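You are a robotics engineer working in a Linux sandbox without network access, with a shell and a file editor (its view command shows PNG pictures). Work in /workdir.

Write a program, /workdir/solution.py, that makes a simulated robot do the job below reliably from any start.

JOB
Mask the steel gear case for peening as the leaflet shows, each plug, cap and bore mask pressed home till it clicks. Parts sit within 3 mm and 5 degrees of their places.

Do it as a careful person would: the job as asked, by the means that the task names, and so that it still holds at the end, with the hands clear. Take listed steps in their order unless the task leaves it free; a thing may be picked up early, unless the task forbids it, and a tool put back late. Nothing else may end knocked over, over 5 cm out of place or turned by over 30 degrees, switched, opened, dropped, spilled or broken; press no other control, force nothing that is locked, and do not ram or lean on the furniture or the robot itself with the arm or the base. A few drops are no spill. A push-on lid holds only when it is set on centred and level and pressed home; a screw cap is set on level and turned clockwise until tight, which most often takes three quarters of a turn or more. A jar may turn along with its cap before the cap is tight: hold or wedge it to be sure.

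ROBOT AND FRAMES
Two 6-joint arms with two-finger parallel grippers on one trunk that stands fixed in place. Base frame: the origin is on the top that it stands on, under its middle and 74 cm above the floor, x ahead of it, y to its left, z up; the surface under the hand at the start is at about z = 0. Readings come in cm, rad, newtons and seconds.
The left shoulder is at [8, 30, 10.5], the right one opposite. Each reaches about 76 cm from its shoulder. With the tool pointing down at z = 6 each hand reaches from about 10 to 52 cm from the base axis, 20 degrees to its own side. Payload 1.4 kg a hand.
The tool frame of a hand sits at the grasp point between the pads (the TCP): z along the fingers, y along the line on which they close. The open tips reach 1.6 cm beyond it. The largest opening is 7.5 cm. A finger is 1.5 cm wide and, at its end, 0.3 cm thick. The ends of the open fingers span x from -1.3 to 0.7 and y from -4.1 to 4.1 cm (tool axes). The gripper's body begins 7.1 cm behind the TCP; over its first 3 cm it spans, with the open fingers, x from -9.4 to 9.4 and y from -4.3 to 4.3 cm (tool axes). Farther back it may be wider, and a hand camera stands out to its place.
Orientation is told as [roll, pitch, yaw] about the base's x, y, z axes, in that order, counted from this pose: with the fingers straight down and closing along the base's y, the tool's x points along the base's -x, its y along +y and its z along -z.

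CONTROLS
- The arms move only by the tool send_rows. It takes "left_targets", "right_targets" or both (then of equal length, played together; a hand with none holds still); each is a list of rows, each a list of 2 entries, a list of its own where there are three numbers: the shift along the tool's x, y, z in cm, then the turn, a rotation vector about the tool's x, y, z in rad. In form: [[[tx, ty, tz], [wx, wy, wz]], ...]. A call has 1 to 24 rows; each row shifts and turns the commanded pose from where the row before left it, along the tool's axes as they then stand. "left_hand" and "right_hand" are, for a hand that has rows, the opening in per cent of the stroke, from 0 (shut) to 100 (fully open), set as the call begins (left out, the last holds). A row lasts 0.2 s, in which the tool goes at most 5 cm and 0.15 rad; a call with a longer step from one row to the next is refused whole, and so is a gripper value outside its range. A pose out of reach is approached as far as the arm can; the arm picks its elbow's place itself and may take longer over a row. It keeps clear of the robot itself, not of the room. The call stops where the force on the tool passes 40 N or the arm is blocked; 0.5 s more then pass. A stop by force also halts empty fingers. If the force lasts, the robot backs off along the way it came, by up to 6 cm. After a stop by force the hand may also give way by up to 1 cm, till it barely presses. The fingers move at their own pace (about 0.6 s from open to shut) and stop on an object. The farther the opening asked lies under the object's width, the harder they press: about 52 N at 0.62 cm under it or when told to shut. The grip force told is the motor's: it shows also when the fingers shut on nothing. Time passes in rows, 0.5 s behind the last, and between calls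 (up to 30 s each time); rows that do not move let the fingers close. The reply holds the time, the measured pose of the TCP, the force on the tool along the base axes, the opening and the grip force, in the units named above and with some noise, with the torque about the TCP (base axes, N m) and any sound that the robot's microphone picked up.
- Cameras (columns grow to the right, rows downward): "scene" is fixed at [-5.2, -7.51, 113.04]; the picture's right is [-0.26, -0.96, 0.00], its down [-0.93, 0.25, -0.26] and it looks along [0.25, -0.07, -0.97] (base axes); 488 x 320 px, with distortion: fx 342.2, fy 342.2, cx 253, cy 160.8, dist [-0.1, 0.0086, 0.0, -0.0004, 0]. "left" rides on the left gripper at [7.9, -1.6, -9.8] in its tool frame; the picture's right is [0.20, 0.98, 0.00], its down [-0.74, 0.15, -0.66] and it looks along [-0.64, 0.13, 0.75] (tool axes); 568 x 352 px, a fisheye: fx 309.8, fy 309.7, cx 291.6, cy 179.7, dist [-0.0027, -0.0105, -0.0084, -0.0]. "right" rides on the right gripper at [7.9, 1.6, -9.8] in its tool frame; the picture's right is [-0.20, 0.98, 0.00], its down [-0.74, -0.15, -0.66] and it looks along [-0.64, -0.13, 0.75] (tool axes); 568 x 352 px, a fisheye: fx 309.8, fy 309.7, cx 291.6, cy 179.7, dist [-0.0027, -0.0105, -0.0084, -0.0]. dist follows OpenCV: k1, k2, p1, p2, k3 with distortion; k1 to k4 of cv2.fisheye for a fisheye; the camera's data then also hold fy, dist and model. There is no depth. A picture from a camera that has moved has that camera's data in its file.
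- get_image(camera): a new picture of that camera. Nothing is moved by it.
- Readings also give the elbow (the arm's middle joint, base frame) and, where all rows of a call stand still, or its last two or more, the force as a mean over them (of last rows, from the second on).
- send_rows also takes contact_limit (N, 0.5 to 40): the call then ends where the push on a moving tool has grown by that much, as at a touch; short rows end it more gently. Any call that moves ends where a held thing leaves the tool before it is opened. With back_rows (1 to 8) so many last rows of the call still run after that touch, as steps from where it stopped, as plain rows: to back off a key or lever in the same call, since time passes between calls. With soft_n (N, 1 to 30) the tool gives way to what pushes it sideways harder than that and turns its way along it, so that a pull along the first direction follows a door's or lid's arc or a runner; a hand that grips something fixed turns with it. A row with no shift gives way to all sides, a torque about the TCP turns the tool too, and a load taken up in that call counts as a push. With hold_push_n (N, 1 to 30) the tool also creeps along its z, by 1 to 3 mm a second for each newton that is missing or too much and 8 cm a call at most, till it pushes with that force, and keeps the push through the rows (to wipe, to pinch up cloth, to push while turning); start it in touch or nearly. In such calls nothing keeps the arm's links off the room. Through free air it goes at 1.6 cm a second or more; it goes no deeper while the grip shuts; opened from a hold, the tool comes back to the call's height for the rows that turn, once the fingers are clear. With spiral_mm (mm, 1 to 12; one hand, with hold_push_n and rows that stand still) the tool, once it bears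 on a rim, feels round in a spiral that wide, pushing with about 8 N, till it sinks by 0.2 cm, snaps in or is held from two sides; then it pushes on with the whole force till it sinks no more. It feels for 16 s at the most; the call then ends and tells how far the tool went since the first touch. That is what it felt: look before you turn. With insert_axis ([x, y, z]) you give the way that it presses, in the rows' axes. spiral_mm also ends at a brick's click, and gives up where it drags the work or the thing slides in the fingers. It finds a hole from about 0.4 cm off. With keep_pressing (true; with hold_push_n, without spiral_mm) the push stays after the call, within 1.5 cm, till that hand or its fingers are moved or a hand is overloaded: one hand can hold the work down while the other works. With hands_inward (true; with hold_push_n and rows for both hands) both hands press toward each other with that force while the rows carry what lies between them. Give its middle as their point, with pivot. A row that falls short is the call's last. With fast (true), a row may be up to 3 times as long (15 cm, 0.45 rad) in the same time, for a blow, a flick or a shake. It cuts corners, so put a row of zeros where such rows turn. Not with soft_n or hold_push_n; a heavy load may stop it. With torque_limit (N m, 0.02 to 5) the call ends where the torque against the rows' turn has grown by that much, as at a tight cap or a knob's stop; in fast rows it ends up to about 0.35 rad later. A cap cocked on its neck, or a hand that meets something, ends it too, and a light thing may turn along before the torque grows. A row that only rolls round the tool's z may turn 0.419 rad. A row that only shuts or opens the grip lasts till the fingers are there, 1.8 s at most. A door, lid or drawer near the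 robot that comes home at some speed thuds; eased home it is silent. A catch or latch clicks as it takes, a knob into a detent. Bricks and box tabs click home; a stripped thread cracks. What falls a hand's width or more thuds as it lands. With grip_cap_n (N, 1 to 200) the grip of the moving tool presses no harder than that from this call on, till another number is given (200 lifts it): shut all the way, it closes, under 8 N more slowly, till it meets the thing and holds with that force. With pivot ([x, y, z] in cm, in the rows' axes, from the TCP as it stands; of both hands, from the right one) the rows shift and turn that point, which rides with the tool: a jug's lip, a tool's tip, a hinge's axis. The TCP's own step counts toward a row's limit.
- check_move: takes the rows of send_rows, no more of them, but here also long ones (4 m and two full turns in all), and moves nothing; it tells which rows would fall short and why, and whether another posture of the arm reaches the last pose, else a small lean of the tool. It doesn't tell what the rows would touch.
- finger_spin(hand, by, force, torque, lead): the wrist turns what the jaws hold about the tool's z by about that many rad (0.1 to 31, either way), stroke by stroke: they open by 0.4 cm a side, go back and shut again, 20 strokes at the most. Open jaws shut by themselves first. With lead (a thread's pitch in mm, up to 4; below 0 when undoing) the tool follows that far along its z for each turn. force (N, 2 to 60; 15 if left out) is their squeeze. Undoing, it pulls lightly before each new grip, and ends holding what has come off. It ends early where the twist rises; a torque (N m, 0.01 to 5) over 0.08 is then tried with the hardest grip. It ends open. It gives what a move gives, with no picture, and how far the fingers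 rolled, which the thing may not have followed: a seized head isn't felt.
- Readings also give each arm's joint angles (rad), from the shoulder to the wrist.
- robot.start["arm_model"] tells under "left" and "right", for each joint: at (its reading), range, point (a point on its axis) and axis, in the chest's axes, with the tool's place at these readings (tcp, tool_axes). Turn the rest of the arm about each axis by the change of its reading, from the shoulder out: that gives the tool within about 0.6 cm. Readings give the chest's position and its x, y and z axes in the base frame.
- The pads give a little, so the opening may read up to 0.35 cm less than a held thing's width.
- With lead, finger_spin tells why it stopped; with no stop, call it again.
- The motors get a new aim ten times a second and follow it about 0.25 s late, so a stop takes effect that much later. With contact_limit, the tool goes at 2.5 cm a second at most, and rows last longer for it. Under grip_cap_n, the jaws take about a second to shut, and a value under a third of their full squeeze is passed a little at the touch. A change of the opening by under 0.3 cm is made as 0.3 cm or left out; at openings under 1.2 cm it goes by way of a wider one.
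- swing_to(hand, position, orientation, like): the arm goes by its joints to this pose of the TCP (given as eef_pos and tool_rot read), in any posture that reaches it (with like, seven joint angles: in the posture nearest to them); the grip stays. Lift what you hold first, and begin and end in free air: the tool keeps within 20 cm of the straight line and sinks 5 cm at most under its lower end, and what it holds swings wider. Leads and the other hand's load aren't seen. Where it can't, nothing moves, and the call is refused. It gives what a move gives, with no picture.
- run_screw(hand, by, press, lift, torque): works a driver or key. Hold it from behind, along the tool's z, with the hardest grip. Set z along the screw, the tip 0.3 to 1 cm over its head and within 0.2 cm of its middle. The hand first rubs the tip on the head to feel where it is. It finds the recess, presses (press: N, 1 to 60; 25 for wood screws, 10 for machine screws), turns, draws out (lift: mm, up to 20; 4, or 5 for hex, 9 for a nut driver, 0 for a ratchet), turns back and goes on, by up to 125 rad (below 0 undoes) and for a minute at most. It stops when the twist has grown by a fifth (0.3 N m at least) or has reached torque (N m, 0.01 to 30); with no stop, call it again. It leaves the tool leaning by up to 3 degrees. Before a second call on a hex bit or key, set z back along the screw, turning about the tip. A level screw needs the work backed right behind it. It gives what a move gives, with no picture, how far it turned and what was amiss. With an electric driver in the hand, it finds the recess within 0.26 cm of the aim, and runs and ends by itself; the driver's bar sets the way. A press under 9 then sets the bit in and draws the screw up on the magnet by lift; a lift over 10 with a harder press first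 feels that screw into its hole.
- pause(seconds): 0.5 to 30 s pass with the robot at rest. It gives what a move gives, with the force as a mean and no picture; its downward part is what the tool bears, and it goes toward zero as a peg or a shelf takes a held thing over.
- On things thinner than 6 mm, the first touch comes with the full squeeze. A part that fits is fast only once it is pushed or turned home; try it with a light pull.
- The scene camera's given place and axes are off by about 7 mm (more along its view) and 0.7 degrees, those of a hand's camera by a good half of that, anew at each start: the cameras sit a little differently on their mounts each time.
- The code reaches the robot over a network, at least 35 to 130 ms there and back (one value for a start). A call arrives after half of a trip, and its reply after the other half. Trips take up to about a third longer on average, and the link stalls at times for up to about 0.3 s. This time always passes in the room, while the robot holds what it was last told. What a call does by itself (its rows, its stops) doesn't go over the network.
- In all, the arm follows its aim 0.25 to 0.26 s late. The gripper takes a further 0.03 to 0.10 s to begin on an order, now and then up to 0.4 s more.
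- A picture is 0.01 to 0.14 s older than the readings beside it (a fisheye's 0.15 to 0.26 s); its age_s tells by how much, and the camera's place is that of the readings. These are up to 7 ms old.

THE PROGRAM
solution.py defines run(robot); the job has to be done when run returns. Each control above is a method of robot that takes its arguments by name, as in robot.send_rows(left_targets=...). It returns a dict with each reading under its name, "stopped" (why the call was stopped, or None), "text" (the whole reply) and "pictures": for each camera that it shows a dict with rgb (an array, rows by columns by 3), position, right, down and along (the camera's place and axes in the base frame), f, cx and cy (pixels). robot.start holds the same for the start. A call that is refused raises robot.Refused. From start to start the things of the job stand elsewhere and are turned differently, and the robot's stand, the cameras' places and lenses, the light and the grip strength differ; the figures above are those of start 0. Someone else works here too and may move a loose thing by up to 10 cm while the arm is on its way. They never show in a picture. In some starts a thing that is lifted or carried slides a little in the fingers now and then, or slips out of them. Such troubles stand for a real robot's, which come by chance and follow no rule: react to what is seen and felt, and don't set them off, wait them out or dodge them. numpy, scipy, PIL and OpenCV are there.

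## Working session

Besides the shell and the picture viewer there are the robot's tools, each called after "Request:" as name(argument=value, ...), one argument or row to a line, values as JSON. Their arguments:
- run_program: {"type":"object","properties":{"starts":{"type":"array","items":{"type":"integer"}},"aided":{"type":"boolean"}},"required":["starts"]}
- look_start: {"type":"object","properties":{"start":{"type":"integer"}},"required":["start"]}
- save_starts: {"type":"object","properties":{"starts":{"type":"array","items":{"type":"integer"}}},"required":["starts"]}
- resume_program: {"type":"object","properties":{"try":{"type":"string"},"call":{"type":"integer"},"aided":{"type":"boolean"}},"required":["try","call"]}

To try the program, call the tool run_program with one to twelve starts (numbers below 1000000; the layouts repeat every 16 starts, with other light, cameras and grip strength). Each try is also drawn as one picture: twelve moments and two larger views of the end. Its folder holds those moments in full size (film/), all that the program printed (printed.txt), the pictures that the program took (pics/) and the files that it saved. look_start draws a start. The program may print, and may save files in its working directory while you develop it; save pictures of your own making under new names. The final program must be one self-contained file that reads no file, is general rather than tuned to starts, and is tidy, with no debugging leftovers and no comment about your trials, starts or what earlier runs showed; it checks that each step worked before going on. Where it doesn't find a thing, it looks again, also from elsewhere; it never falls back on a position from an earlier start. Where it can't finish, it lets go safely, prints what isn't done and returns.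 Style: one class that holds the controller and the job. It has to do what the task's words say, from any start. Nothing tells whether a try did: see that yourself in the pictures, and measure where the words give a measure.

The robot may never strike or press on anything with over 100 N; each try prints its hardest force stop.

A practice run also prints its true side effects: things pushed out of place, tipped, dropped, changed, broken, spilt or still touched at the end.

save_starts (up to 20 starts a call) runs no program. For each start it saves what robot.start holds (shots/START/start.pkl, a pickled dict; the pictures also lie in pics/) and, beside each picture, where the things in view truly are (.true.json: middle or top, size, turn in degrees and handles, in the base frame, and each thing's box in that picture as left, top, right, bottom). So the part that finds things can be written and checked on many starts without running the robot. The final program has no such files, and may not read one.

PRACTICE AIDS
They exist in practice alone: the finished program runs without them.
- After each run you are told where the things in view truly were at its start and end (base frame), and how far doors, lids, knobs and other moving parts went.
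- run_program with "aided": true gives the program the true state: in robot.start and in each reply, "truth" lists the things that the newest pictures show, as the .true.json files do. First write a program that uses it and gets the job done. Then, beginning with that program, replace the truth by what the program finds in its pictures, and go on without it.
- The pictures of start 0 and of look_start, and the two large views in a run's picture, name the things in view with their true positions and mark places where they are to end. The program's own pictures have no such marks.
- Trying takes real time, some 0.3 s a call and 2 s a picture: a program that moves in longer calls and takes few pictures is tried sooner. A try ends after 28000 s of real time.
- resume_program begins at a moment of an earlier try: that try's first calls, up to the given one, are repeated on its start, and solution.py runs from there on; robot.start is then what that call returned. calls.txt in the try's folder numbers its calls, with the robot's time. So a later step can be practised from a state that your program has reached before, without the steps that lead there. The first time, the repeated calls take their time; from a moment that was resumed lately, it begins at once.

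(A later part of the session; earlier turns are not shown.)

```bash
cd /workdir && sed -n 1,420p src/e_job.py
```

```text
# ---------------------------------------------------------------- the controller and the job

STILL = [[0.0, 0.0, 0.0], [0.0, 0.0, 0.0]]
PARKED = {hand: np.array([0.7 * side, -0.35, 2.1, 1.3, 0.0, 0.0]) for hand, side in SIDE.items()}
STANDOFF = 3.5
# Farther out the arm is less exact, and a part is first brought nearer in a grip that forgives more.
EASY_REACH = 44
# The foot is aimed from so far over its seat, and then sent so far into it, which the soft arm turns into a light push.
HOVER, DIP = 0.8, 1.6
# The parts are of rubber, and keep their shape only in a light grip.
LIGHT_GRIP, FULL_GRIP = 12, 200
# Where to aim beside a seat's middle, try after try: along and across the way that the camera looks.
SEARCH = [(0, 0), (0, 0), (0, 0), (0.1, 0), (-0.1, 0), (0, 0.09), (0, -0.09)]
# A dying wobble frees a joint of its friction, and leaves it at its aim.
WOBBLE = 3 * np.sin(np.arange(1, 17) * np.pi / 2) * np.linspace(15 / 16, 0, 16)
SHOULDER, PITCH, SWAY = np.eye(6)[[1, 3, 4]]
# Three circles of the wrist, which help a part over the rim of its seat.
CIRCLES = np.tile(ring(7), (3, 1))[:, :2] * np.sin(np.linspace(0.15, np.pi, 21))[:, None]
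ROCKING = CIRCLES @ [0.035 * PITCH, 0.05 * SWAY]
# An arm's errors: six joint offsets, four sags, its camera's shift and turn, its foot's shift (y, z) and tilt (x, y).
USUAL_ERRORS = np.r_[np.zeros(6), 0.007, 0.0035, 0.021, 0.028, np.zeros(9), -0.014]
ERROR_SPREAD = np.r_[[0.035] * 6, 0.005, 0.007, 0.009, 0.008, [0.5] * 3, [0.008] * 3, 0.2, 0.1, 0.0045, 0.008]


def rows_through(tools):
    return [[step[:3].tolist(), step[3:].tolist()] for step in step_between(tools[:-1], tools[1:])]


def ranked(scores, most=40):
    """The indices of the best scores, best first, without those that are ruled out."""
    return [index for index in np.argsort(-scores)[:most] if scores[index] > -np.inf]


class Masker:
    """Finds the case and the parts, turns each part upright and presses it home.

    A step that does not work raises RuntimeError; the job then puts down what it holds and tries again.
    """

    def __init__(self, robot):
        self.robot = robot
        self.now = robot.start
        self.random = np.random.default_rng(0)
        self.lens = {hand: make_view(robot.start["pictures"][hand]) for hand in SIDE}
        self.told_mount = {hand: np.linalg.inv(self.read_pose(hand)) @ self.lens[hand].told for hand in SIDE}
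        self.errors = {hand: USUAL_ERRORS for hand in SIDE}
        self.slack = {hand: np.zeros(6) for hand in SIDE}
        self.held = {hand: None for hand in SIDE}
        self.finger_fits = {}
        self.case_fits = []
        self.case = self.case_from_above = None
        self.filled = set()
        self.parts = []
        self.votes = np.zeros(GRID.shape[:2])
        self.meetings = {}
        self.clicked = False
        self.stuck = 0
        self.last_trouble = None
        self.map_bench()

    # ------------------------------------------------------------ readings

    def read_pose(self, hand):
        axes = Rotation.from_euler("xyz", self.now[hand + "_tool_rot"]).as_matrix() @ DOWN
        return pose(self.now[hand + "_eef_pos"], axes)

    def joints(self, hand):
        return joints_for(SIDE[hand], self.read_pose(hand))

    def gap(self, hand):
        return self.now[hand + "_finger_gap"]

    def tool_at(self, hand, joints, errors=None):
        """Where the tool truly is at these readings of the joints."""
        errors = self.errors[hand] if errors is None else errors
        true = joints + joint_error(SIDE[hand], joints, errors)
        return arm_foot(SIDE[hand], errors) @ arm_shape(SIDE[hand], true)[0]

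    def tool(self, hand):
        return self.tool_at(hand, self.joints(hand))

    def true_joints(self, hand, tool):
        return joints_for(SIDE[hand], np.linalg.inv(arm_foot(SIDE[hand], self.errors[hand])) @ tool)

    def joints_to(self, hand, tool):
        """The readings of the joints at which the tool truly has this pose."""
        true = joints = self.true_joints(hand, tool)
        for _ in range(2):
            joints = true - joint_error(SIDE[hand], joints, self.errors[hand])
        return joints

    def room(self, hand, tools):
        """How far the arm is from a joint's stop or the post between the arms; below zero where it is out of reach."""
        true = self.true_joints(hand, tools)
        joints = true - joint_error(SIDE[hand], true, self.errors[hand])
        _, shoulder, _, wrist = arm_shape(SIDE[hand], true)
        post = np.min([np.linalg.norm((shoulder + share * (wrist - shoulder))[..., :2], axis=-1)
                       for share in (0.6, 0.8, 1.0)], 0)
        return np.min([(joints - JOINT_LOW).min(-1), (JOINT_HIGH - joints).min(-1), true[..., 2] - JOINT_LOW[2],
                       (post - 6.5) / 20], 0)

    def allowed(self, hand, tool):
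        """Whether the robot, which keeps clear of itself, lets a hand take this pose once the other one is parked."""
        way = arm_shape(SIDE[hand], np.linspace(self.joints(hand), self.joints_to(hand, tool), 4))[0]
        question = {hand + "_targets": rows_through(way)}
        answer = self.robot.check_move(**question)["text"]
        if "other arm" in answer and not self.parked(OTHER[hand]):
            self.park(OTHER[hand])
            answer = self.robot.check_move(**question)["text"]
        return "no clear posture" not in answer

    def mount(self, hand, errors=None):
        return self.told_mount[hand] @ nudge((self.errors[hand] if errors is None else errors)[10:16])

    # ------------------------------------------------------------ free space

    def map_bench(self):
        """Takes all that is not known to be bare wood as standing there: low, or rising away from the robot."""
        taken = self.votes <= 0
        if self.case is not None:
            taken &= ~self.on_case(GRID, 1.0)
        taken = cv2.morphologyEx(taken.astype(np.uint8), cv2.MORPH_OPEN, np.ones((9, 9), np.uint8))
        far = cv2.morphologyEx(taken * (GRID[..., 0] > 42), cv2.MORPH_CLOSE, np.ones((25, 25), np.uint8))
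        far = cv2.morphologyEx(far, cv2.MORPH_OPEN, np.ones((33, 33), np.uint8))
        self.low = 1.6 * grown(taken, 1)
        self.tall = np.minimum(1.5 * CELL * np.cumsum(grown(far, 4), axis=0), 28)
        raise_disc(self.tall, np.zeros(3), 4.8, 100)
        for side in SIDE.values():
            raise_disc(self.tall, np.array([6.0, 30.0 * side, 0]), 4.5, 14)

    def on_case(self, points, margin):
        return (np.abs((points - self.case[:3, 3]) @ self.case[:3, :2]) < np.array(PLATE[:2]) + margin).all(-1)

    def heights(self, without=None, low=True):
        """How high things stand on each cell of the bench."""
        heights = np.maximum(self.tall, self.low * low)
        if self.case is None:
            return np.maximum(heights, 6)
        heights = np.maximum(heights, PLATE[2] * self.on_case(GRID, 0.1))
        for index, (kind, _, _) in enumerate(SEATS):
            seat, part = seat_place(self.case, index), PARTS[kind]
            raise_disc(heights, seat[:3, 3], BOSSES[kind][0] + 0.1, BOSS_TOP)
            top = seat[2, 3] + part.length if index in self.filled else BOSSES[kind][2]
            raise_disc(heights, seat[:3, 3], part.head + 0.2, top)
        for other in self.parts:
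            if other is not without and low:
                part = PARTS[other.kind]
                raise_disc(heights, other.spot, max(part.radius, 1.3), other.spot[2] + 0.8)
                if part.lying is None:
                    raise_disc(heights, other.spot, 1.5, part.length)
        return heights

    @staticmethod
    def clearance(heights, tools, points):
        """How far the lowest of these points of the hand stays above what stands under it."""
        points = carry(tools, points)
        return (points[..., 2] - heights[cells(points)]).min(-1)

    def load_points(self, hand):
        held = self.held[hand]
        points = hand_points(self.gap(hand))
        return points if held is None else np.vstack([points, carry(held.grip, part_points(held.kind))])

    def apart(self, hand, tools):
        """The distance between this hand at these poses and the other hand where it is."""
        other = carry(self.tool(OTHER[hand]), self.load_points(OTHER[hand]))
        return cKDTree(other).query(carry(tools, self.load_points(hand)))[0].min(-1)

    # ------------------------------------------------------------ moving

    def call(self, control, **arguments):
        """Runs a control of the robot, and takes note of what clicks home, pops out or slips from a hand."""
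        self.now = getattr(self.robot, control)(**arguments)
        heard = str(self.now.get("heard"))
        self.clicked = "pop" not in heard and (self.clicked or "snap" in heard or "click" in heard)
        if "pop" in heard and self.filled:
            tips = np.array([along(self.tool(hand), TIP) for hand in SIDE])
            self.unseat(min(range(len(SEATS)),
                            key=lambda seat: np.linalg.norm(tips - seat_place(self.case, seat)[:3, 3], axis=1).min()))
        for hand, held in self.held.items():
            if held and self.gap(hand) < 0.25:
                self.held[hand] = None
                self.parts.append(loose_part(held.kind, self.tool(hand)[:3, 3] * [1, 1, 0] + UP * 0.8, 0.5))
                raise RuntimeError(f"the {NAMES[held.kind]} slipped out of the {hand} hand")
        return self.now

    def unseat(self, seat):
        """Takes the part of a seat as lying loose in it."""
        if seat in self.filled:
            self.filled.remove(seat)
            kind, place = SEATS[seat][0], shifted(seat_place(self.case, seat), UP * 0.15)
            self.parts.append(loose_part(kind, middle(place, kind), 1.5, place))

    def jog(self, hand, changes, **options):
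        """Changes the aims of an arm's joints, row by row; returns why it was stopped, if it was."""
        aims = arm_shape(SIDE[hand], self.joints(hand) + self.slack[hand] + np.vstack([np.zeros(6), changes]))[0]
        rows = rows_through(aims)
        for first in range(0, len(rows), 24):
            stopped = self.call("send_rows", **{hand + "_targets": rows[first:first + 24]}, **options)["stopped"]
            if stopped:
                self.slack[hand] = np.zeros(6)
                return stopped
        return None

    def follow(self, hand, path, **options):
        """Runs the arm through joint readings that lie close together, leading each joint by its friction."""
        start = self.joints(hand)
        aims = path + JOINT_FRICTION * np.clip((path[-1] - np.vstack([start, path])[-2]) / 0.0015, -1, 1)
        stopped = self.jog(hand, aims - start - self.slack[hand], **options)
        if not stopped:
            self.note_slack(hand, start, aims[-1])
        return stopped

    def note_slack(self, hand, start, aim):
        """Keeps track of how far each joint's aim lies ahead of it within its friction."""
        moved = self.joints(hand) - start
        within = np.clip(aim - self.joints(hand), -JOINT_FRICTION, JOINT_FRICTION)
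        self.slack[hand] = np.where(np.abs(moved) > 0.002, np.sign(moved) * JOINT_FRICTION, within)

    def glide(self, hand, goal, pace=1.5, **options):
        """Moves the tool in a straight line, by about pace cm a row; returns why it was stopped, if it was."""
        start = self.tool(hand)
        step = step_between(start, goal)
        count = int(max(np.linalg.norm(step[:3]) / pace, np.linalg.norm(step[3:]) / 0.09)) + 1
        shares = np.arange(1, count + 1)[:, None] / count
        return self.follow(hand, self.joints_to(hand, start @ nudge(shares * step)), **options)

    def settle(self, hand, goal, point, within, tries=3):
        """Moves up to a pose and corrects till a point that rides with the tool is within so much of its place."""
        for _ in range(tries):
            miss = (carry(self.tool(hand), [point]) - carry(goal, [point]))[0] @ goal[:3, :3]
            if np.linalg.norm(miss / within) < 1:
                return
            if self.glide(hand, goal):
                raise RuntimeError(f"the {hand} hand met something")

    def withdraw(self, hand, goal):
        """Moves away from the work, also where the first move only takes a push off or is cut short."""
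        for _ in range(3):
            if np.linalg.norm(self.tool(hand)[:3, 3] - goal[:3, 3]) > 1:
                self.glide(hand, goal)

    def ease(self, hand):
        """Takes the push off a hand, by aiming the arm at where it is."""
        self.swing(hand, self.joints(hand))

    def swing(self, hand, joints):
        start, goal = self.joints(hand), arm_shape(SIDE[hand], joints)[0]
        angles = Rotation.from_matrix(goal[:3, :3] @ DOWN).as_euler("xyz").tolist()
        try:
            stopped = self.call("swing_to", hand=hand, position=goal[:3, 3].tolist(), orientation=angles)["stopped"]
            self.note_slack(hand, start, joints)
        except self.robot.Refused:
            count = int(np.abs(joints - start).sum() / 0.1) + 1
            stopped = self.follow(hand, np.linspace(start, joints, count + 1)[1:])
        if stopped or np.linalg.norm(self.read_pose(hand)[:3, 3] - goal[:3, 3]) > 2.5:
            raise RuntimeError(f"the {hand} arm did not get through: {stopped}")

    def travel(self, hand, goal, alone=True):
        """Takes the tool to a pose by the first route that keeps clear of the bench and of the other hand."""
        if alone:
            self.park(OTHER[hand])
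        start, end = self.joints(hand), self.joints_to(hand, goal)
        routes = [[]] + [route for lift in np.outer((0.2, 0.45), [0, -1, 0, 0, 0, 0])
                         for route in ([start + lift], [end + lift], [start + lift, end + lift])]
        tucked = [np.r_[joints[0], PARKED[hand][1:5], joints[5]] for joints in (start, end)]
        routes += [tucked[:1], tucked[1:], tucked]
        detours = self.random.normal((start + end) / 2 - 0.3 * SHOULDER, [0.3, 0.3, 0.3, 0.3, 0.3, 0.8], (40, 6))
        routes += [[joints] for joints in np.clip(detours, JOINT_LOW + 0.1, JOINT_HIGH - 0.1)]
        heights, points, best = self.heights(), self.load_points(hand), (-np.inf,)
        for route in routes:
            stops = [start] + route + [end]
            path = np.vstack([np.linspace(*leg, 30) for leg in zip(stops, stops[1:])])
            if np.abs(joints_for(SIDE[hand], arm_shape(SIDE[hand], path)[0]) - path).max() > 0.01:
                continue  # The wrist would pass over the shoulder.
            tools, spare = self.tool_at(hand, path), np.inf
            for space, wanted in ((self.clearance(heights, tools, points), 2.5), (self.apart(hand, tools), 5.0)):
                way = np.linalg.norm(tools[:, None, :3, 3] - tools[[0, -1], :3, 3], axis=-1)
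                spare = min(spare, (space - np.minimum(wanted, (space[[0, -1]] - 0.5 + 0.1 * way).min(1))).min())
            if spare > best[0]:
                best = (spare, stops)
            if spare >= 0:
                break
        if best[0] < -1.5:
            raise RuntimeError(f"no free way for the {hand} hand")
        for before, stop in zip(best[1], best[1][1:]):
            for joints in np.linspace(before, stop, int(abs(stop[0] - before[0]) / 1.5) + 2)[1:]:
                self.swing(hand, joints)

    def parked(self, hand):
        return np.abs(self.joints(hand) - PARKED[hand]).max() < 0.15

    def park(self, hand):
        if not self.parked(hand):
            self.travel(hand, self.tool_at(hand, PARKED[hand]), alone=False)

    def set_gap(self, hand, gap):
        if abs(self.gap(hand) - gap) > 0.2:
            self.call("send_rows", **{hand + "_targets": [STILL], hand + "_hand": float(100 * gap / STROKE)})

    def squeeze(self, hand, force):
        self.call("send_rows", **{hand + "_targets": [STILL] * 4, hand + "_hand": 0}, grip_cap_n=force)

    def shut(self, hand, kind, place, use):
        """Grips a part that is in this pose, for one of the uses that grips() names."""
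        self.squeeze(hand, LIGHT_GRIP)
        if self.gap(hand) < 0.25:
            raise RuntimeError(f"the {hand} hand shut on nothing")
        grip = centred(np.linalg.inv(self.tool(hand)) @ place, kind)
        self.held[hand] = SimpleNamespace(kind=kind, grip=grip, taken=grip, use=use, tries=0)
        if self.squash(hand) > {"fit": 1.15, "pass": 1.3, "move": np.inf}[use]:
            self.release(hand)
            raise RuntimeError(f"the {hand} hand caught the {NAMES[kind]} askew")

    def squash(self, hand):
        """The width of the held part between the fingers, as a share of its own."""
        held = self.held[hand]
        radius = PARTS[held.kind].head if held.use == "fit" else PARTS[held.kind].foot
        return (self.gap(hand) + PAD_GIVE) / (2 * radius)

    def release(self, hand, least=0.0):
        self.held[hand] = None
        self.set_gap(hand, max(self.gap(hand) + 1.3, least))

    # ------------------------------------------------------------ looking

    def look(self, camera):
        self.call("pause", seconds=0.5)
        view = make_view(self.robot.get_image(camera=camera)["pictures"][camera])
        view.camera, view.readings = camera, {hand: (self.joints(hand), self.gap(hand)) for hand in SIDE}
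        add_colours(view)
        return self.place_camera(view)

    def place_camera(self, view):
        """Gives a picture its camera's true pose, as far as known, and the pixels that the robot itself fills."""
        view.hands = [(self.tool_at(hand, joints), gap) for hand, (joints, gap) in view.readings.items()]
        view.pose, blocked = view.told, np.zeros(view.rgb.shape[:2], np.uint8)
        if view.camera in SIDE:
            joints, gap = view.readings[view.camera]
            view.tool = self.tool_at(view.camera, joints)
            view.pose = view.tool @ self.mount(view.camera)
            blocked = blocked_by_hand(view, view.tool, gap)
        view.blocked = grown(blocked, 2) > 0
        return view

    def shows(self, hand, tools, points):
        """Which points of the bench a hand's camera shows from each of these poses, and from how far."""
        lens, cameras = self.lens[hand], tools @ self.mount(hand)
        lens.pose = self.mount(hand)
        free = grown(blocked_by_hand(lens, np.eye(4), self.gap(hand)), 8) == 0
        seen = carry(np.linalg.inv(cameras), points)
        spots = pixels(lens, seen)
        column, row = np.moveaxis(np.clip(spots, 0, np.array(free.shape[::-1]) - 1).astype(int), -1, 0)
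        return inside(lens, spots, 14) & free[row, column], np.linalg.norm(seen, axis=-1)

    def lookouts(self, hand):
        """A fresh set of poses high over the bench that this arm reaches."""
        low, high = np.array([[-1.7, -0.7, 1.0, -0.6, -0.7, -1.8], [1.7, 0.7, 2.7, 1.4, 0.7, 1.8]])
        tools = self.tool_at(hand, self.random.uniform(low, high, (9000, 6)))
        x, y, z = tools[:, :3, 3].T
        tools = tools[(tools[:, 2, 2] < -0.5) & (z > 9) & (z < 28) & (x > 12) & (y * SIDE[hand] > -10) & (abs(y) < 58)]
        return tools[self.clearance(self.heights(), tools, hand_points(STROKE)) > 4][:700]

    def aim_at(self, hand, point, distance, chance):
        """A pose from which the camera looks down on a point, clear of the fingers; None if there is none."""
        lens = self.lens[hand]
        lens.pose = self.mount(hand)
        sight = rays(lens, lens.centre * [1, 0.45])
        leans = turn(list(product((0, -0.3, 0.3), np.arange(-0.75, 0.76, 0.25), [0])))
        axes = (HEADINGS[:, None] @ DOWN @ leans).reshape(-1, 3, 3)
        tools = pose(point - axes @ (lens.pose[:3, 3] + distance * sight), axes)
        room = self.room(hand, tools)
        fine = (room > 0.05) & (self.clearance(self.heights(), tools, hand_points(self.gap(hand))) > 2.5)
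        score = (np.minimum(room, 0.3) - 2 * (axes @ sight)[:, 2] + chance * self.random.random(len(tools))
                 - 0.02 * np.abs(joints_for(SIDE[hand], tools)[:, 3:] - [1.0, 0, 0]).sum(1)
                 + 0.05 * np.minimum(from_body(tools), 10))
        return next((tool for tool in tools[ranked(np.where(fine, score, -np.inf))] if self.allowed(hand, tool)), None)

    # ------------------------------------------------------------ finding the case and the arms' errors

    def see_fingers(self, view):
        hand, slope = view.camera, {}

        def strength(spots, normals, reach):
            slope.setdefault(reach, slopes(view, min(2.0, 0.5 + 0.15 * reach)))
            return (sample(slope[reach], spots) * normals).sum(-1) / 0.8

        edges = finger_edges(view.readings[hand][1])
        seen = np.linalg.inv(self.mount(hand))
        stiffness = adjoint(seen).T @ np.diag(ERROR_SPREAD[10:16] ** -2.0) @ adjoint(seen)
        fit = fit_edges(view, seen, lambda _: edges, strength, (22, 14, 8, 5, 3, 2, 2), stiffness)
        if fit and fit.share > 0.6 and fit.hits > getattr(self.finger_fits.get(hand), "hits", 0):
            spread = np.linalg.inv(fit.firmness + 0.2 * stiffness) + np.diag([0.03] * 3 + [0.003] * 3) ** 2
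            fit.weights = np.linalg.cholesky(np.linalg.inv(spread)).T
            self.finger_fits[hand] = fit
            self.reckon()

    def see_case(self, view, case=None):
        """Fits the case in a hand camera's picture; None if it is not about where it is thought to be."""
        covered = view.blocked.astype(np.uint8)
        for index in self.filled:
            silhouette(view, seat_place(self.case, index), PARTS[SEATS[index][0]].shape, covered)
        held = self.held[view.camera]
        if held is not None:
            silhouette(view, view.tool @ held.grip, PARTS[held.kind].shape, covered)
        covered = grown(covered, 3)
        edges, strength = case_edges(self.filled), case_strength(view, covered)
        seen = np.linalg.inv(view.pose) @ (self.case if case is None else case)
        stiffness = np.diag(np.array([2.0] * 3 + [0.1] * 3) ** -2)
        for search in (False, True):
            start = search_case(view, seen, self.filled, covered) if search else seen
            fit = fit_edges(view, start, lambda _: edges, strength, (7, 5, 4, 3, 2, 2), stiffness)
            if fit and fit.hits > 80 and fit.share > 0.55:
                return fit
        return None

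    def learn(self, view, fit):
        """Adds a sight of the case to those from which the arms' errors are reckoned."""
        spread = adjoint(fit.seen) @ np.linalg.inv(fit.firmness) @ adjoint(fit.seen).T
        spread += np.diag([0.05] * 3 + [0.0025] * 3) ** 2
```

```bash
cd /workdir && sed -n 420,800p src/e_job.py
```

```text
        spread += np.diag([0.05] * 3 + [0.0025] * 3) ** 2
        self.case_fits.append(SimpleNamespace(
            hand=view.camera, joints=view.readings[view.camera][0], camera=np.linalg.inv(fit.seen),
            weights=np.linalg.cholesky(np.linalg.inv(spread)).T))
        self.reckon()
        self.place_camera(view)

    def reckon(self):
        """Finds the joint errors, camera mounts and place of the case that best explain all sights so far."""
        start = np.eye(4) if self.case is None else self.case

        def case_at(values):
            return start @ pose([values[-3], values[-2], 0], turn(UP * values[-1]))

        def misses(values):
            found = [values[-3:] / [2.0, 2.0, 0.1]]
            for hand, errors in zip(SIDE, values[:-3].reshape(2, -1)):
                found.append((errors - USUAL_ERRORS) / ERROR_SPREAD)
                mount, fingers = self.mount(hand, errors), self.finger_fits.get(hand)
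                if fingers:
                    found.append(fingers.weights @ step_between(fingers.seen, np.linalg.inv(mount)))
                fits = [fit for fit in self.case_fits if fit.hand == hand]
                if fits:
                    joints, cameras, weights = (np.array([getattr(fit, name) for fit in fits])
                                                for name in ("joints", "camera", "weights"))
                    steps = step_between(case_at(values) @ cameras, self.tool_at(hand, joints, errors) @ mount)
                    found.append((weights @ steps[..., None]).ravel())
            return np.concatenate(found)

        values = least_squares(misses, np.r_[self.errors["left"], self.errors["right"], 0, 0, 0], loss="soft_l1",
                               f_scale=2.0, x_scale=np.r_[ERROR_SPREAD, ERROR_SPREAD, 1, 1, 0.03], max_nfev=25).x
        self.errors = dict(zip(SIDE, values[:-3].reshape(2, -1)))
        if self.case is not None:
            self.case = case_at(values)

    def case_views(self, hand):
        """Poses that show much of the case, each as unlike the ones before it as can be."""
        tools = self.lookouts(hand)
        shown, distance = self.shows(hand, tools, carry(self.case, case_edges()[0][::12]))
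        slant = (tools @ self.mount(hand))[:, 2, 3] / distance.mean(1)
        worth = shown.mean(1) * ramp(slant, 0.4, 0.7) * ramp(distance.mean(1), 55, 25)
        joints, novelty = joints_for(SIDE[hand], tools) * [1.5, 2, 2, 1.5, 1.5, 0.6], np.full(len(tools), 2.5)
        while True:
            best = (worth * novelty).argmax()
            novelty = np.minimum(novelty, np.linalg.norm(joints - joints[best], axis=1))
            yield tools[best]

    def find_case(self):
        """Finds the case in the scene picture; returns the picture, and how the case has moved since the last one."""
        for hand in SIDE:
            self.park(hand)
        view, before = self.look("scene"), self.case_from_above
        case = self.case_from_above = find_case_from_above(view, self.filled)[0]
        if before is None:
            self.case = case
            return view, None
        if case[:3, 0] @ before[:3, 0] < 0:
            case = self.case_from_above = case @ HALF_TURN
        moved = np.linalg.norm(step_between(before, case) / ([1.0] * 3 + [0.1] * 3)) > 1
        return view, case @ np.linalg.inv(before) if moved else None

    def move_case(self, case):
        """Takes the case to stand here now, and keeps what the earlier sights of it taught about the arms."""
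        case = pose(case[:3, 3] * [1, 1, 0], axes_from(UP, case[:3, 0]))
        for fit in self.case_fits:
            fit.camera = np.linalg.inv(case) @ self.case @ fit.camera
        self.case = case

    def calibrate(self):
        """Looks at the case from several poses of each arm; returns the pictures."""
        for hand in SIDE:
            self.set_gap(hand, STROKE)
        self.case_fits, self.case_from_above = [], None
        views = [self.find_case()[0]]
        for hand in sorted(SIDE, key=lambda hand: -SIDE[hand] * self.case[1, 3]):
            good = 0
            for _, tool in zip(range(12), self.case_views(hand)):
                self.travel(hand, tool)
                views.append(self.look(hand))
                self.see_fingers(views[-1])
                view = self.place_camera(views[-1])
                cases = [self.case] + [self.case @ HALF_TURN] * (not self.case_fits)
                fits = [(fit.hits, k, fit) for k, fit in enumerate(self.see_case(view, case) for case in cases) if fit]
                if fits:
                    self.case = cases[max(fits)[1]]
                    self.learn(view, max(fits)[2])
                    good += 1
                if good == 5:
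                    break
            if good < 3 or hand not in self.finger_fits:
                raise RuntimeError(f"the {hand} camera could not make out the case and the fingers")
        return views

    # ------------------------------------------------------------ finding the parts

    def forget(self, part):
        self.parts = [other for other in self.parts if other is not part]

    def loose_blobs(self, view, kind):
        """The patches of a kind's colour that are not on a seated part and lie on the bench."""
        found = []
        seats = [middle(seat_place(self.case, index), kind) for index in self.filled if SEATS[index][0] == kind]
        for blob in blobs(view, kind):
            sight = rays(view, blob.centre)
            seated = any(np.linalg.norm(np.cross(seat - view.pose[:3, 3], sight)) < 1.0 for seat in seats)
            near = min(reach(hand, blob.spot) for hand in SIDE) < 64
            steel = kind == "white" and self.on_case(on_level(view, blob.centre, np.array([PLATE[2], 4])), 0.5).any()
            if not seated and not steel and near and blob.spot[0] > 0 and sight[2] < -0.45:
                found.append(blob)
        return found

    def note_bench(self, view):
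        """Lets a hand camera's picture vote on which cells are bare wood: the nearer it was taken, the louder."""
        if view.camera not in SIDE:
            return
        distance = np.linalg.norm(GRID - view.pose[:3, 3], axis=-1)
        near = distance < 1.75 * view.pose[2, 3]
        says = 2.0 * view.bare - 1
        says = np.where(view.coloured, near_mean(says, ~(view.coloured | view.blocked)), says) * ~view.blocked
        spots = project(view, GRID[near] + np.array([0, 1.4])[:, None, None] * UP)
        self.votes[near] += (sample(says, spots) * inside(view, spots)).max(0) / distance[near] ** 2

    def note_parts(self, view):
        for kind in ORDER:
            for blob in self.loose_blobs(view, kind):
                around = (grown(blob.mask, 9) > grown(blob.mask, 4)) & ~view.blocked
                bench = (view.wood | (view.light < 0.38))[around].mean() if around.any() else 0
                worth = bench * np.exp(-np.log(blob.size) ** 2) * (1 if view.camera in SIDE else 0.4)
                if worth < 0.15 or self.tall[cells(blob.spot)] > 2.5:
                    continue
                known = [part for part in self.parts if part.kind == kind
                         and np.linalg.norm(part.spot - blob.spot) < 1.4 + PARTS[kind].radius]
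                if not known:
                    self.parts.append(loose_part(kind, blob.spot, worth))
                elif worth > known[0].worth:
                    known[0].spot, known[0].worth = blob.spot, worth

    def sweep(self, views=()):
        """Looks the bench over with both hands' cameras, till all within reach has been seen."""
        points = GRID[::8, ::8].reshape(-1, 3)
        far = np.minimum(reach("left", points), reach("right", points))
        wanted = (far > 8) & (far < 60) & (points[:, 0] > 4) & (points[:, 0] < 58) & (abs(points[:, 1] + 15) < 65)
        points, views = points[wanted], [self.place_camera(view) for view in views]

        def covers(hand, tools):
            shown, distance = self.shows(hand, tools, points)
            return shown & (distance < 48) & ((tools @ self.mount(hand))[:, 2, 3, None] > 0.62 * distance)

        unseen = np.ones(len(points))
        for view in views:
            self.note_bench(view)
            if view.camera in SIDE:
                unseen *= 1 - 0.8 * covers(view.camera, view.tool[None])[0]
        self.map_bench()
        for hand in SIDE:
            self.set_gap(hand, STROKE)
            tools = self.lookouts(hand)
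            cover = covers(hand, tools)
            for _ in range(5):
                gain = cover @ (unseen * (points[:, 1] * SIDE[hand] > -6))
                if gain.max() < 20:
                    break
                self.travel(hand, tools[gain.argmax()])
                views.append(self.look(hand))
                self.note_bench(views[-1])
                unseen *= 1 - 0.9 * cover[gain.argmax()]
        self.map_bench()
        for view in views:
            self.note_parts(view)

    def floors_near(self, spot):
        """The heights of the surfaces on which a part that shows here may rest."""
        around = spot + np.vstack([ring(12) * radius for radius in (0.5, 1.5, 2.5)])
        if self.on_case(around, 0).any():
            return (0.0, PLATE[2], BOSS_TOP - 0.8, BOSS_TOP + 0.1)
        return (0.0, 1.6) if self.low[cells(around)].any() else (0.0,)

    def at_rest(self, view, kind, place):
        """Refines a part's pose by taking it to stand or lie on one of the surfaces there, if it nearly does."""
        tilt, hinge = np.arccos(np.clip(place[2, 2], -1, 1)), None
        resting = min((0, PARTS[kind].lying or 0, np.pi), key=lambda angle: abs(angle - tilt))
        if abs(resting - tilt) < 0.25:
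            place, hinge = tilted(place, kind, resting), UP
        rise = min(np.array(self.floors_near(middle(place, kind))) - underside(place, kind), key=abs)
        if abs(rise) < 0.55:
            place = slid(view, place, middle(place, kind), rise)
        fit = track_part(view, kind, place, (0.4, 0.1, 0.1), 0, hinge=hinge)
        return fit.place if fit else place

    def make_out(self, view, part):
        """Finds the pose of a loose part in a close picture; False if nothing like it shows near its place."""
        kind, fits = part.kind, []
        self.note_bench(view)
        self.map_bench()
        if part.place is not None:
            fit = track_part(view, kind, part.place, (0.4, 0.15, 0.15), 12)
            if fit and fit.share > 0.8:
                fits.append((fit.share, fit))
        near = sorted(self.loose_blobs(view, kind), key=lambda blob: np.linalg.norm(blob.spot - part.spot))
        if not fits and near and np.linalg.norm(near[0].spot - part.spot) < 12:
            for guess in resting_guesses(view, kind, near[0], self.floors_near(near[0].spot))[:4]:
                fit = track_part(view, kind, guess.place, (0.4, 0.15, 0.12), 6)
                if fit and fit.share > 0.5 and guess.match > 0.4:
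                    fits.append((fit.share + guess.match - 0.08 * guess.odd, fit))
        if not fits:
            return False
        place = max(fits, key=lambda fit: fit[0])[1].place
        if PARTS[kind].is_cap:
            part.heading = part.heading + place[:3, 2] * cap_evidence(view, kind, place)
            if part.heading @ place[:3, 2] + place[2, 2] < 0:
                place = flipped(place, kind)
        part.place = self.at_rest(view, kind, place)
        part.spot, part.worth = middle(part.place, kind), 1.0
        self.parts = [other for other in self.parts if other is part or other.kind != kind
                      or np.linalg.norm(other.spot - part.spot) > 1.4 + PARTS[kind].radius]
        return True

    def examine(self, part):
        """Takes a close look at a part, with the hand that will likely pick it up."""
        far = {hand: reach(hand, part.spot) for hand in SIDE}
        fitters = self.fitters(part.kind)
        pickers = fitters if PARTS[part.kind].lying is None else [OTHER[hand] for hand in fitters]
        hands = sorted(SIDE, key=lambda hand: far[hand] - 100 * (hand in pickers and far[hand] < EASY_REACH))
        looks = 0
        for hand, distance in product(hands, (19, 24, 30)):
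            tool = self.aim_at(hand, part.spot, distance, 0.5 * (looks + part.fails))
            if tool is None:
                continue
            self.travel(hand, tool)
            if self.make_out(self.look(hand), part):
                return
            looks += 1
            if looks > (part.worth > 0.45):
                break
        self.forget(part)
        raise RuntimeError(f"no {NAMES[part.kind]} where one seemed to be")

    def next_part(self, kind):
        """The part to take next; if none is known, the bench is searched again."""
        def known():
            return [part for part in self.parts if part.kind == kind]

        if not known():
            for hand in SIDE:
                self.park(hand)
            self.note_parts(self.look("scene"))
        if not known():
            self.sweep()
        if not known():
            raise RuntimeError(f"no {NAMES[kind]} in sight")
        return max(known(), key=lambda part: part.worth + (part.place is not None) - 0.7 * part.fails)

    # ------------------------------------------------------------ handling a part

    def open_seats(self, kind):
        return [index for index, seat in enumerate(SEATS) if seat[0] == kind and index not in self.filled]

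    def seat_poses(self, hand, kind, grip):
        """For each open seat and heading: the seat, the tool's pose with the part home, and the joints' room."""
        seats = np.repeat(self.open_seats(kind), len(HEADINGS))
        tools = np.vstack([seat_place(self.case, index) @ pose(axes=HEADINGS) @ np.linalg.inv(grip)
                           for index in self.open_seats(kind)])
        above = shifted(tools, UP * (way_in(kind) + STANDOFF))
        return seats, tools, np.minimum(self.room(hand, tools), self.room(hand, above))

    def fitters(self, kind):
        """The hands that reach an open seat of this kind; those that do so with ease, if there are any."""
        room = {hand: self.seat_poses(hand, kind, head_hold(kind, PARTS[kind].take))[2].max() for hand in SIDE}
        return [hand for hand in SIDE if room[hand] >= min(0.15, max(room.values()))]

    def useful(self, hand, use, fitters):
        return (use == "fit" and hand in fitters) or (use == "pass" and OTHER[hand] in fitters)

    def chance(self, count, tries=0):
        """What to add to the scores of so many choices, so that a step that keeps failing is done another way."""
        return min(0.15 * tries + 0.05 * max(self.stuck - 7, 0), 0.6) * self.random.random(count)

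    def rate_grips(self, hand, part, way, heights):
        """How good it is to take a part in each of the tool poses of one way."""
        tools = way.tools
        room = np.minimum(self.room(hand, tools), self.room(hand, backed(tools, STANDOFF)))
        fine = room > 0.04
        for by in (0, 1.5):
            fine[fine] = self.clearance(heights, backed(tools[fine], by), hand_points(way.gap)) >= 0
        score = np.where(fine, 2 * np.minimum(room, 0.2) - way.cost, -np.inf)
        distance = from_body(tools[fine])
        score[fine] += 0.1 * np.minimum(distance, 8) + 0.5 * np.minimum(distance - 5, 0)
        for count, failed in part.planned.items():
            if count < part.fails:
                score -= 0.4 * np.exp(-((tools - failed)[:, :3, :3] ** 2).sum((1, 2)) / 0.25)
        return score

    def plan_pick(self, part, near=None):
        """The best grip for a part that is free, in reach and allowed; one that leads to its seat, if there is one.

        With near, the hand that is already over the part, it is a grip for that hand and close to where it is.
        None if there is no grip at all.
        """
        fitters, ways = self.fitters(part.kind), grips(part.kind, part.place)
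        for careful in (True, False):
            heights, plans, scores = self.heights(part, careful), [], []
            heights -= np.clip(heights[cells(part.spot)] - underside(part.place, part.kind), 0, 0.6)
            for hand, way in product([near] if near else SIDE, ways):
                score, useful = self.rate_grips(hand, part, way, heights), self.useful(hand, way.use, fitters)
                easy = part.fails < 2 and (way.use == "fit" or reach(hand, part.spot) < EASY_REACH - 6 * part.fails)
                score += (1.0 if easy else -0.4) if useful else -0.3 * (way.use == "pass")
                change = step_between(self.tool(hand), backed(way.tools, STANDOFF)) / ([3.0] * 3 + [0.5] * 3)
                score -= (0.5 if near else 0.1) * np.minimum(np.linalg.norm(change, axis=1), 1.5)
                scores.append(score if near else score + self.chance(len(score), part.fails))
                plans += [SimpleNamespace(hand=hand, tool=tool, gap=way.gap, use=way.use if useful else "move")
                          for tool in way.tools]
            for index in ranked(np.concatenate(scores), 60):
                plan = plans[index]
                if all(self.allowed(plan.hand, backed(plan.tool, by)) for by in (-0.3, STANDOFF)):
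                    part.planned[part.fails] = plan.tool
                    return plan
        return None

    def shove(self, part):
        """Pushes a part that no grip gets at, as beside a shoulder, a little way with the shut fingers."""
        hand, heights = min(SIDE, key=lambda hand: reach(hand, part.spot)), self.heights(part)
        leans = turn(list(product(np.arange(-0.8, 0.81, 0.2), np.arange(-0.8, 0.81, 0.2), [0])))
        axes = (HEADINGS[::2, None] @ DOWN @ leans).reshape(-1, 1, 3, 3)
        tip = part.spot * [1, 1, 0] + UP * (underside(part.place, part.kind) + 0.5)
        paths = np.array([pose(tip + ring(12) * by - axes @ [MIDDLE, 0, TIP], axes).reshape(-1, 4, 4)
                          for by in (-1.2 - max(PARTS[part.kind].radius, 1.2), 3.5)])
        paths = np.vstack([shifted(paths[:1], UP * STANDOFF), paths])
        paths = paths[:, self.room(hand, paths).min(0) > 0.04]
        paths = paths[:, self.clearance(heights, paths, hand_points(0)).min(0) > 0.1]
        score = (np.minimum(from_body(paths).min(0), 7.5) - 0.3 * np.abs(reach(hand, along(paths[2], TIP)) - 30)
                 + self.chance(paths.shape[1], part.fails))
        for above, start, end in np.swapaxes(paths, 0, 1)[ranked(score)]:
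            if all(self.allowed(hand, tool) for tool in (start, above, end)):
                self.set_gap(hand, 0)
                self.travel(hand, above)
                if not self.glide(hand, start, contact_limit=15):
                    self.glide(hand, end, pace=0.6, contact_limit=15)
                self.withdraw(hand, shifted(self.tool(hand), UP * STANDOFF))
                return

    def approach(self, part):
        """Takes a hand over a part and plans anew from each look, till the plan stays; None if there is no grip."""
        plan = self.plan_pick(part)
        for _ in range(4):
            if plan is None:
                return None
            hand, above = plan.hand, backed(plan.tool, STANDOFF)
            self.set_gap(hand, plan.gap)
            self.travel(hand, above)
            if not self.make_out(self.look(hand), part):
                raise RuntimeError(f"lost sight of a {NAMES[part.kind]}")
            plan = self.plan_pick(part, hand)
            if plan and np.linalg.norm(step_between(above, backed(plan.tool, STANDOFF)) / ([1.8] * 3 + [0.4] * 3)) < 1:
                return plan
        raise RuntimeError(f"a {NAMES[part.kind]} shows differently in each picture")

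    def pick(self, part):
        """Lifts a part, after a last look from just above it."""
        plan = self.approach(part)
        if plan is None:
            self.shove(part)
            raise RuntimeError(f"no way to take a {NAMES[part.kind]} as it lay")
        hand = plan.hand
        place, part.place, part.heading = part.place, None, part.heading / 4
        goal = shifted(plan.tool, -UP * 0.2 * (plan.use == "move"))
        self.set_gap(hand, plan.gap)
        self.glide(hand, backed(goal, 1.6))
        if not self.glide(hand, goal, contact_limit=15) and plan.use != "move":
            self.settle(hand, goal, UP * TIP, np.array([0.12, 0.2, 0.25]), 2)
        if np.linalg.norm((along(self.tool(hand), TIP) - along(plan.tool, TIP)) / [0.6, 0.6, 0.5]) > 1:
            raise RuntimeError(f"the fingers do not get down to a {NAMES[part.kind]}")
        self.shut(hand, part.kind, place, plan.use)
        self.forget(part)
        self.withdraw(hand, shifted(backed(self.tool(hand), 1.5), UP * 2.5))

    def fetch(self, kind):
        """Finds a part of this kind and picks it up."""
        part = self.next_part(kind)
        try:
            if part.place is None:
                self.examine(part)
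```

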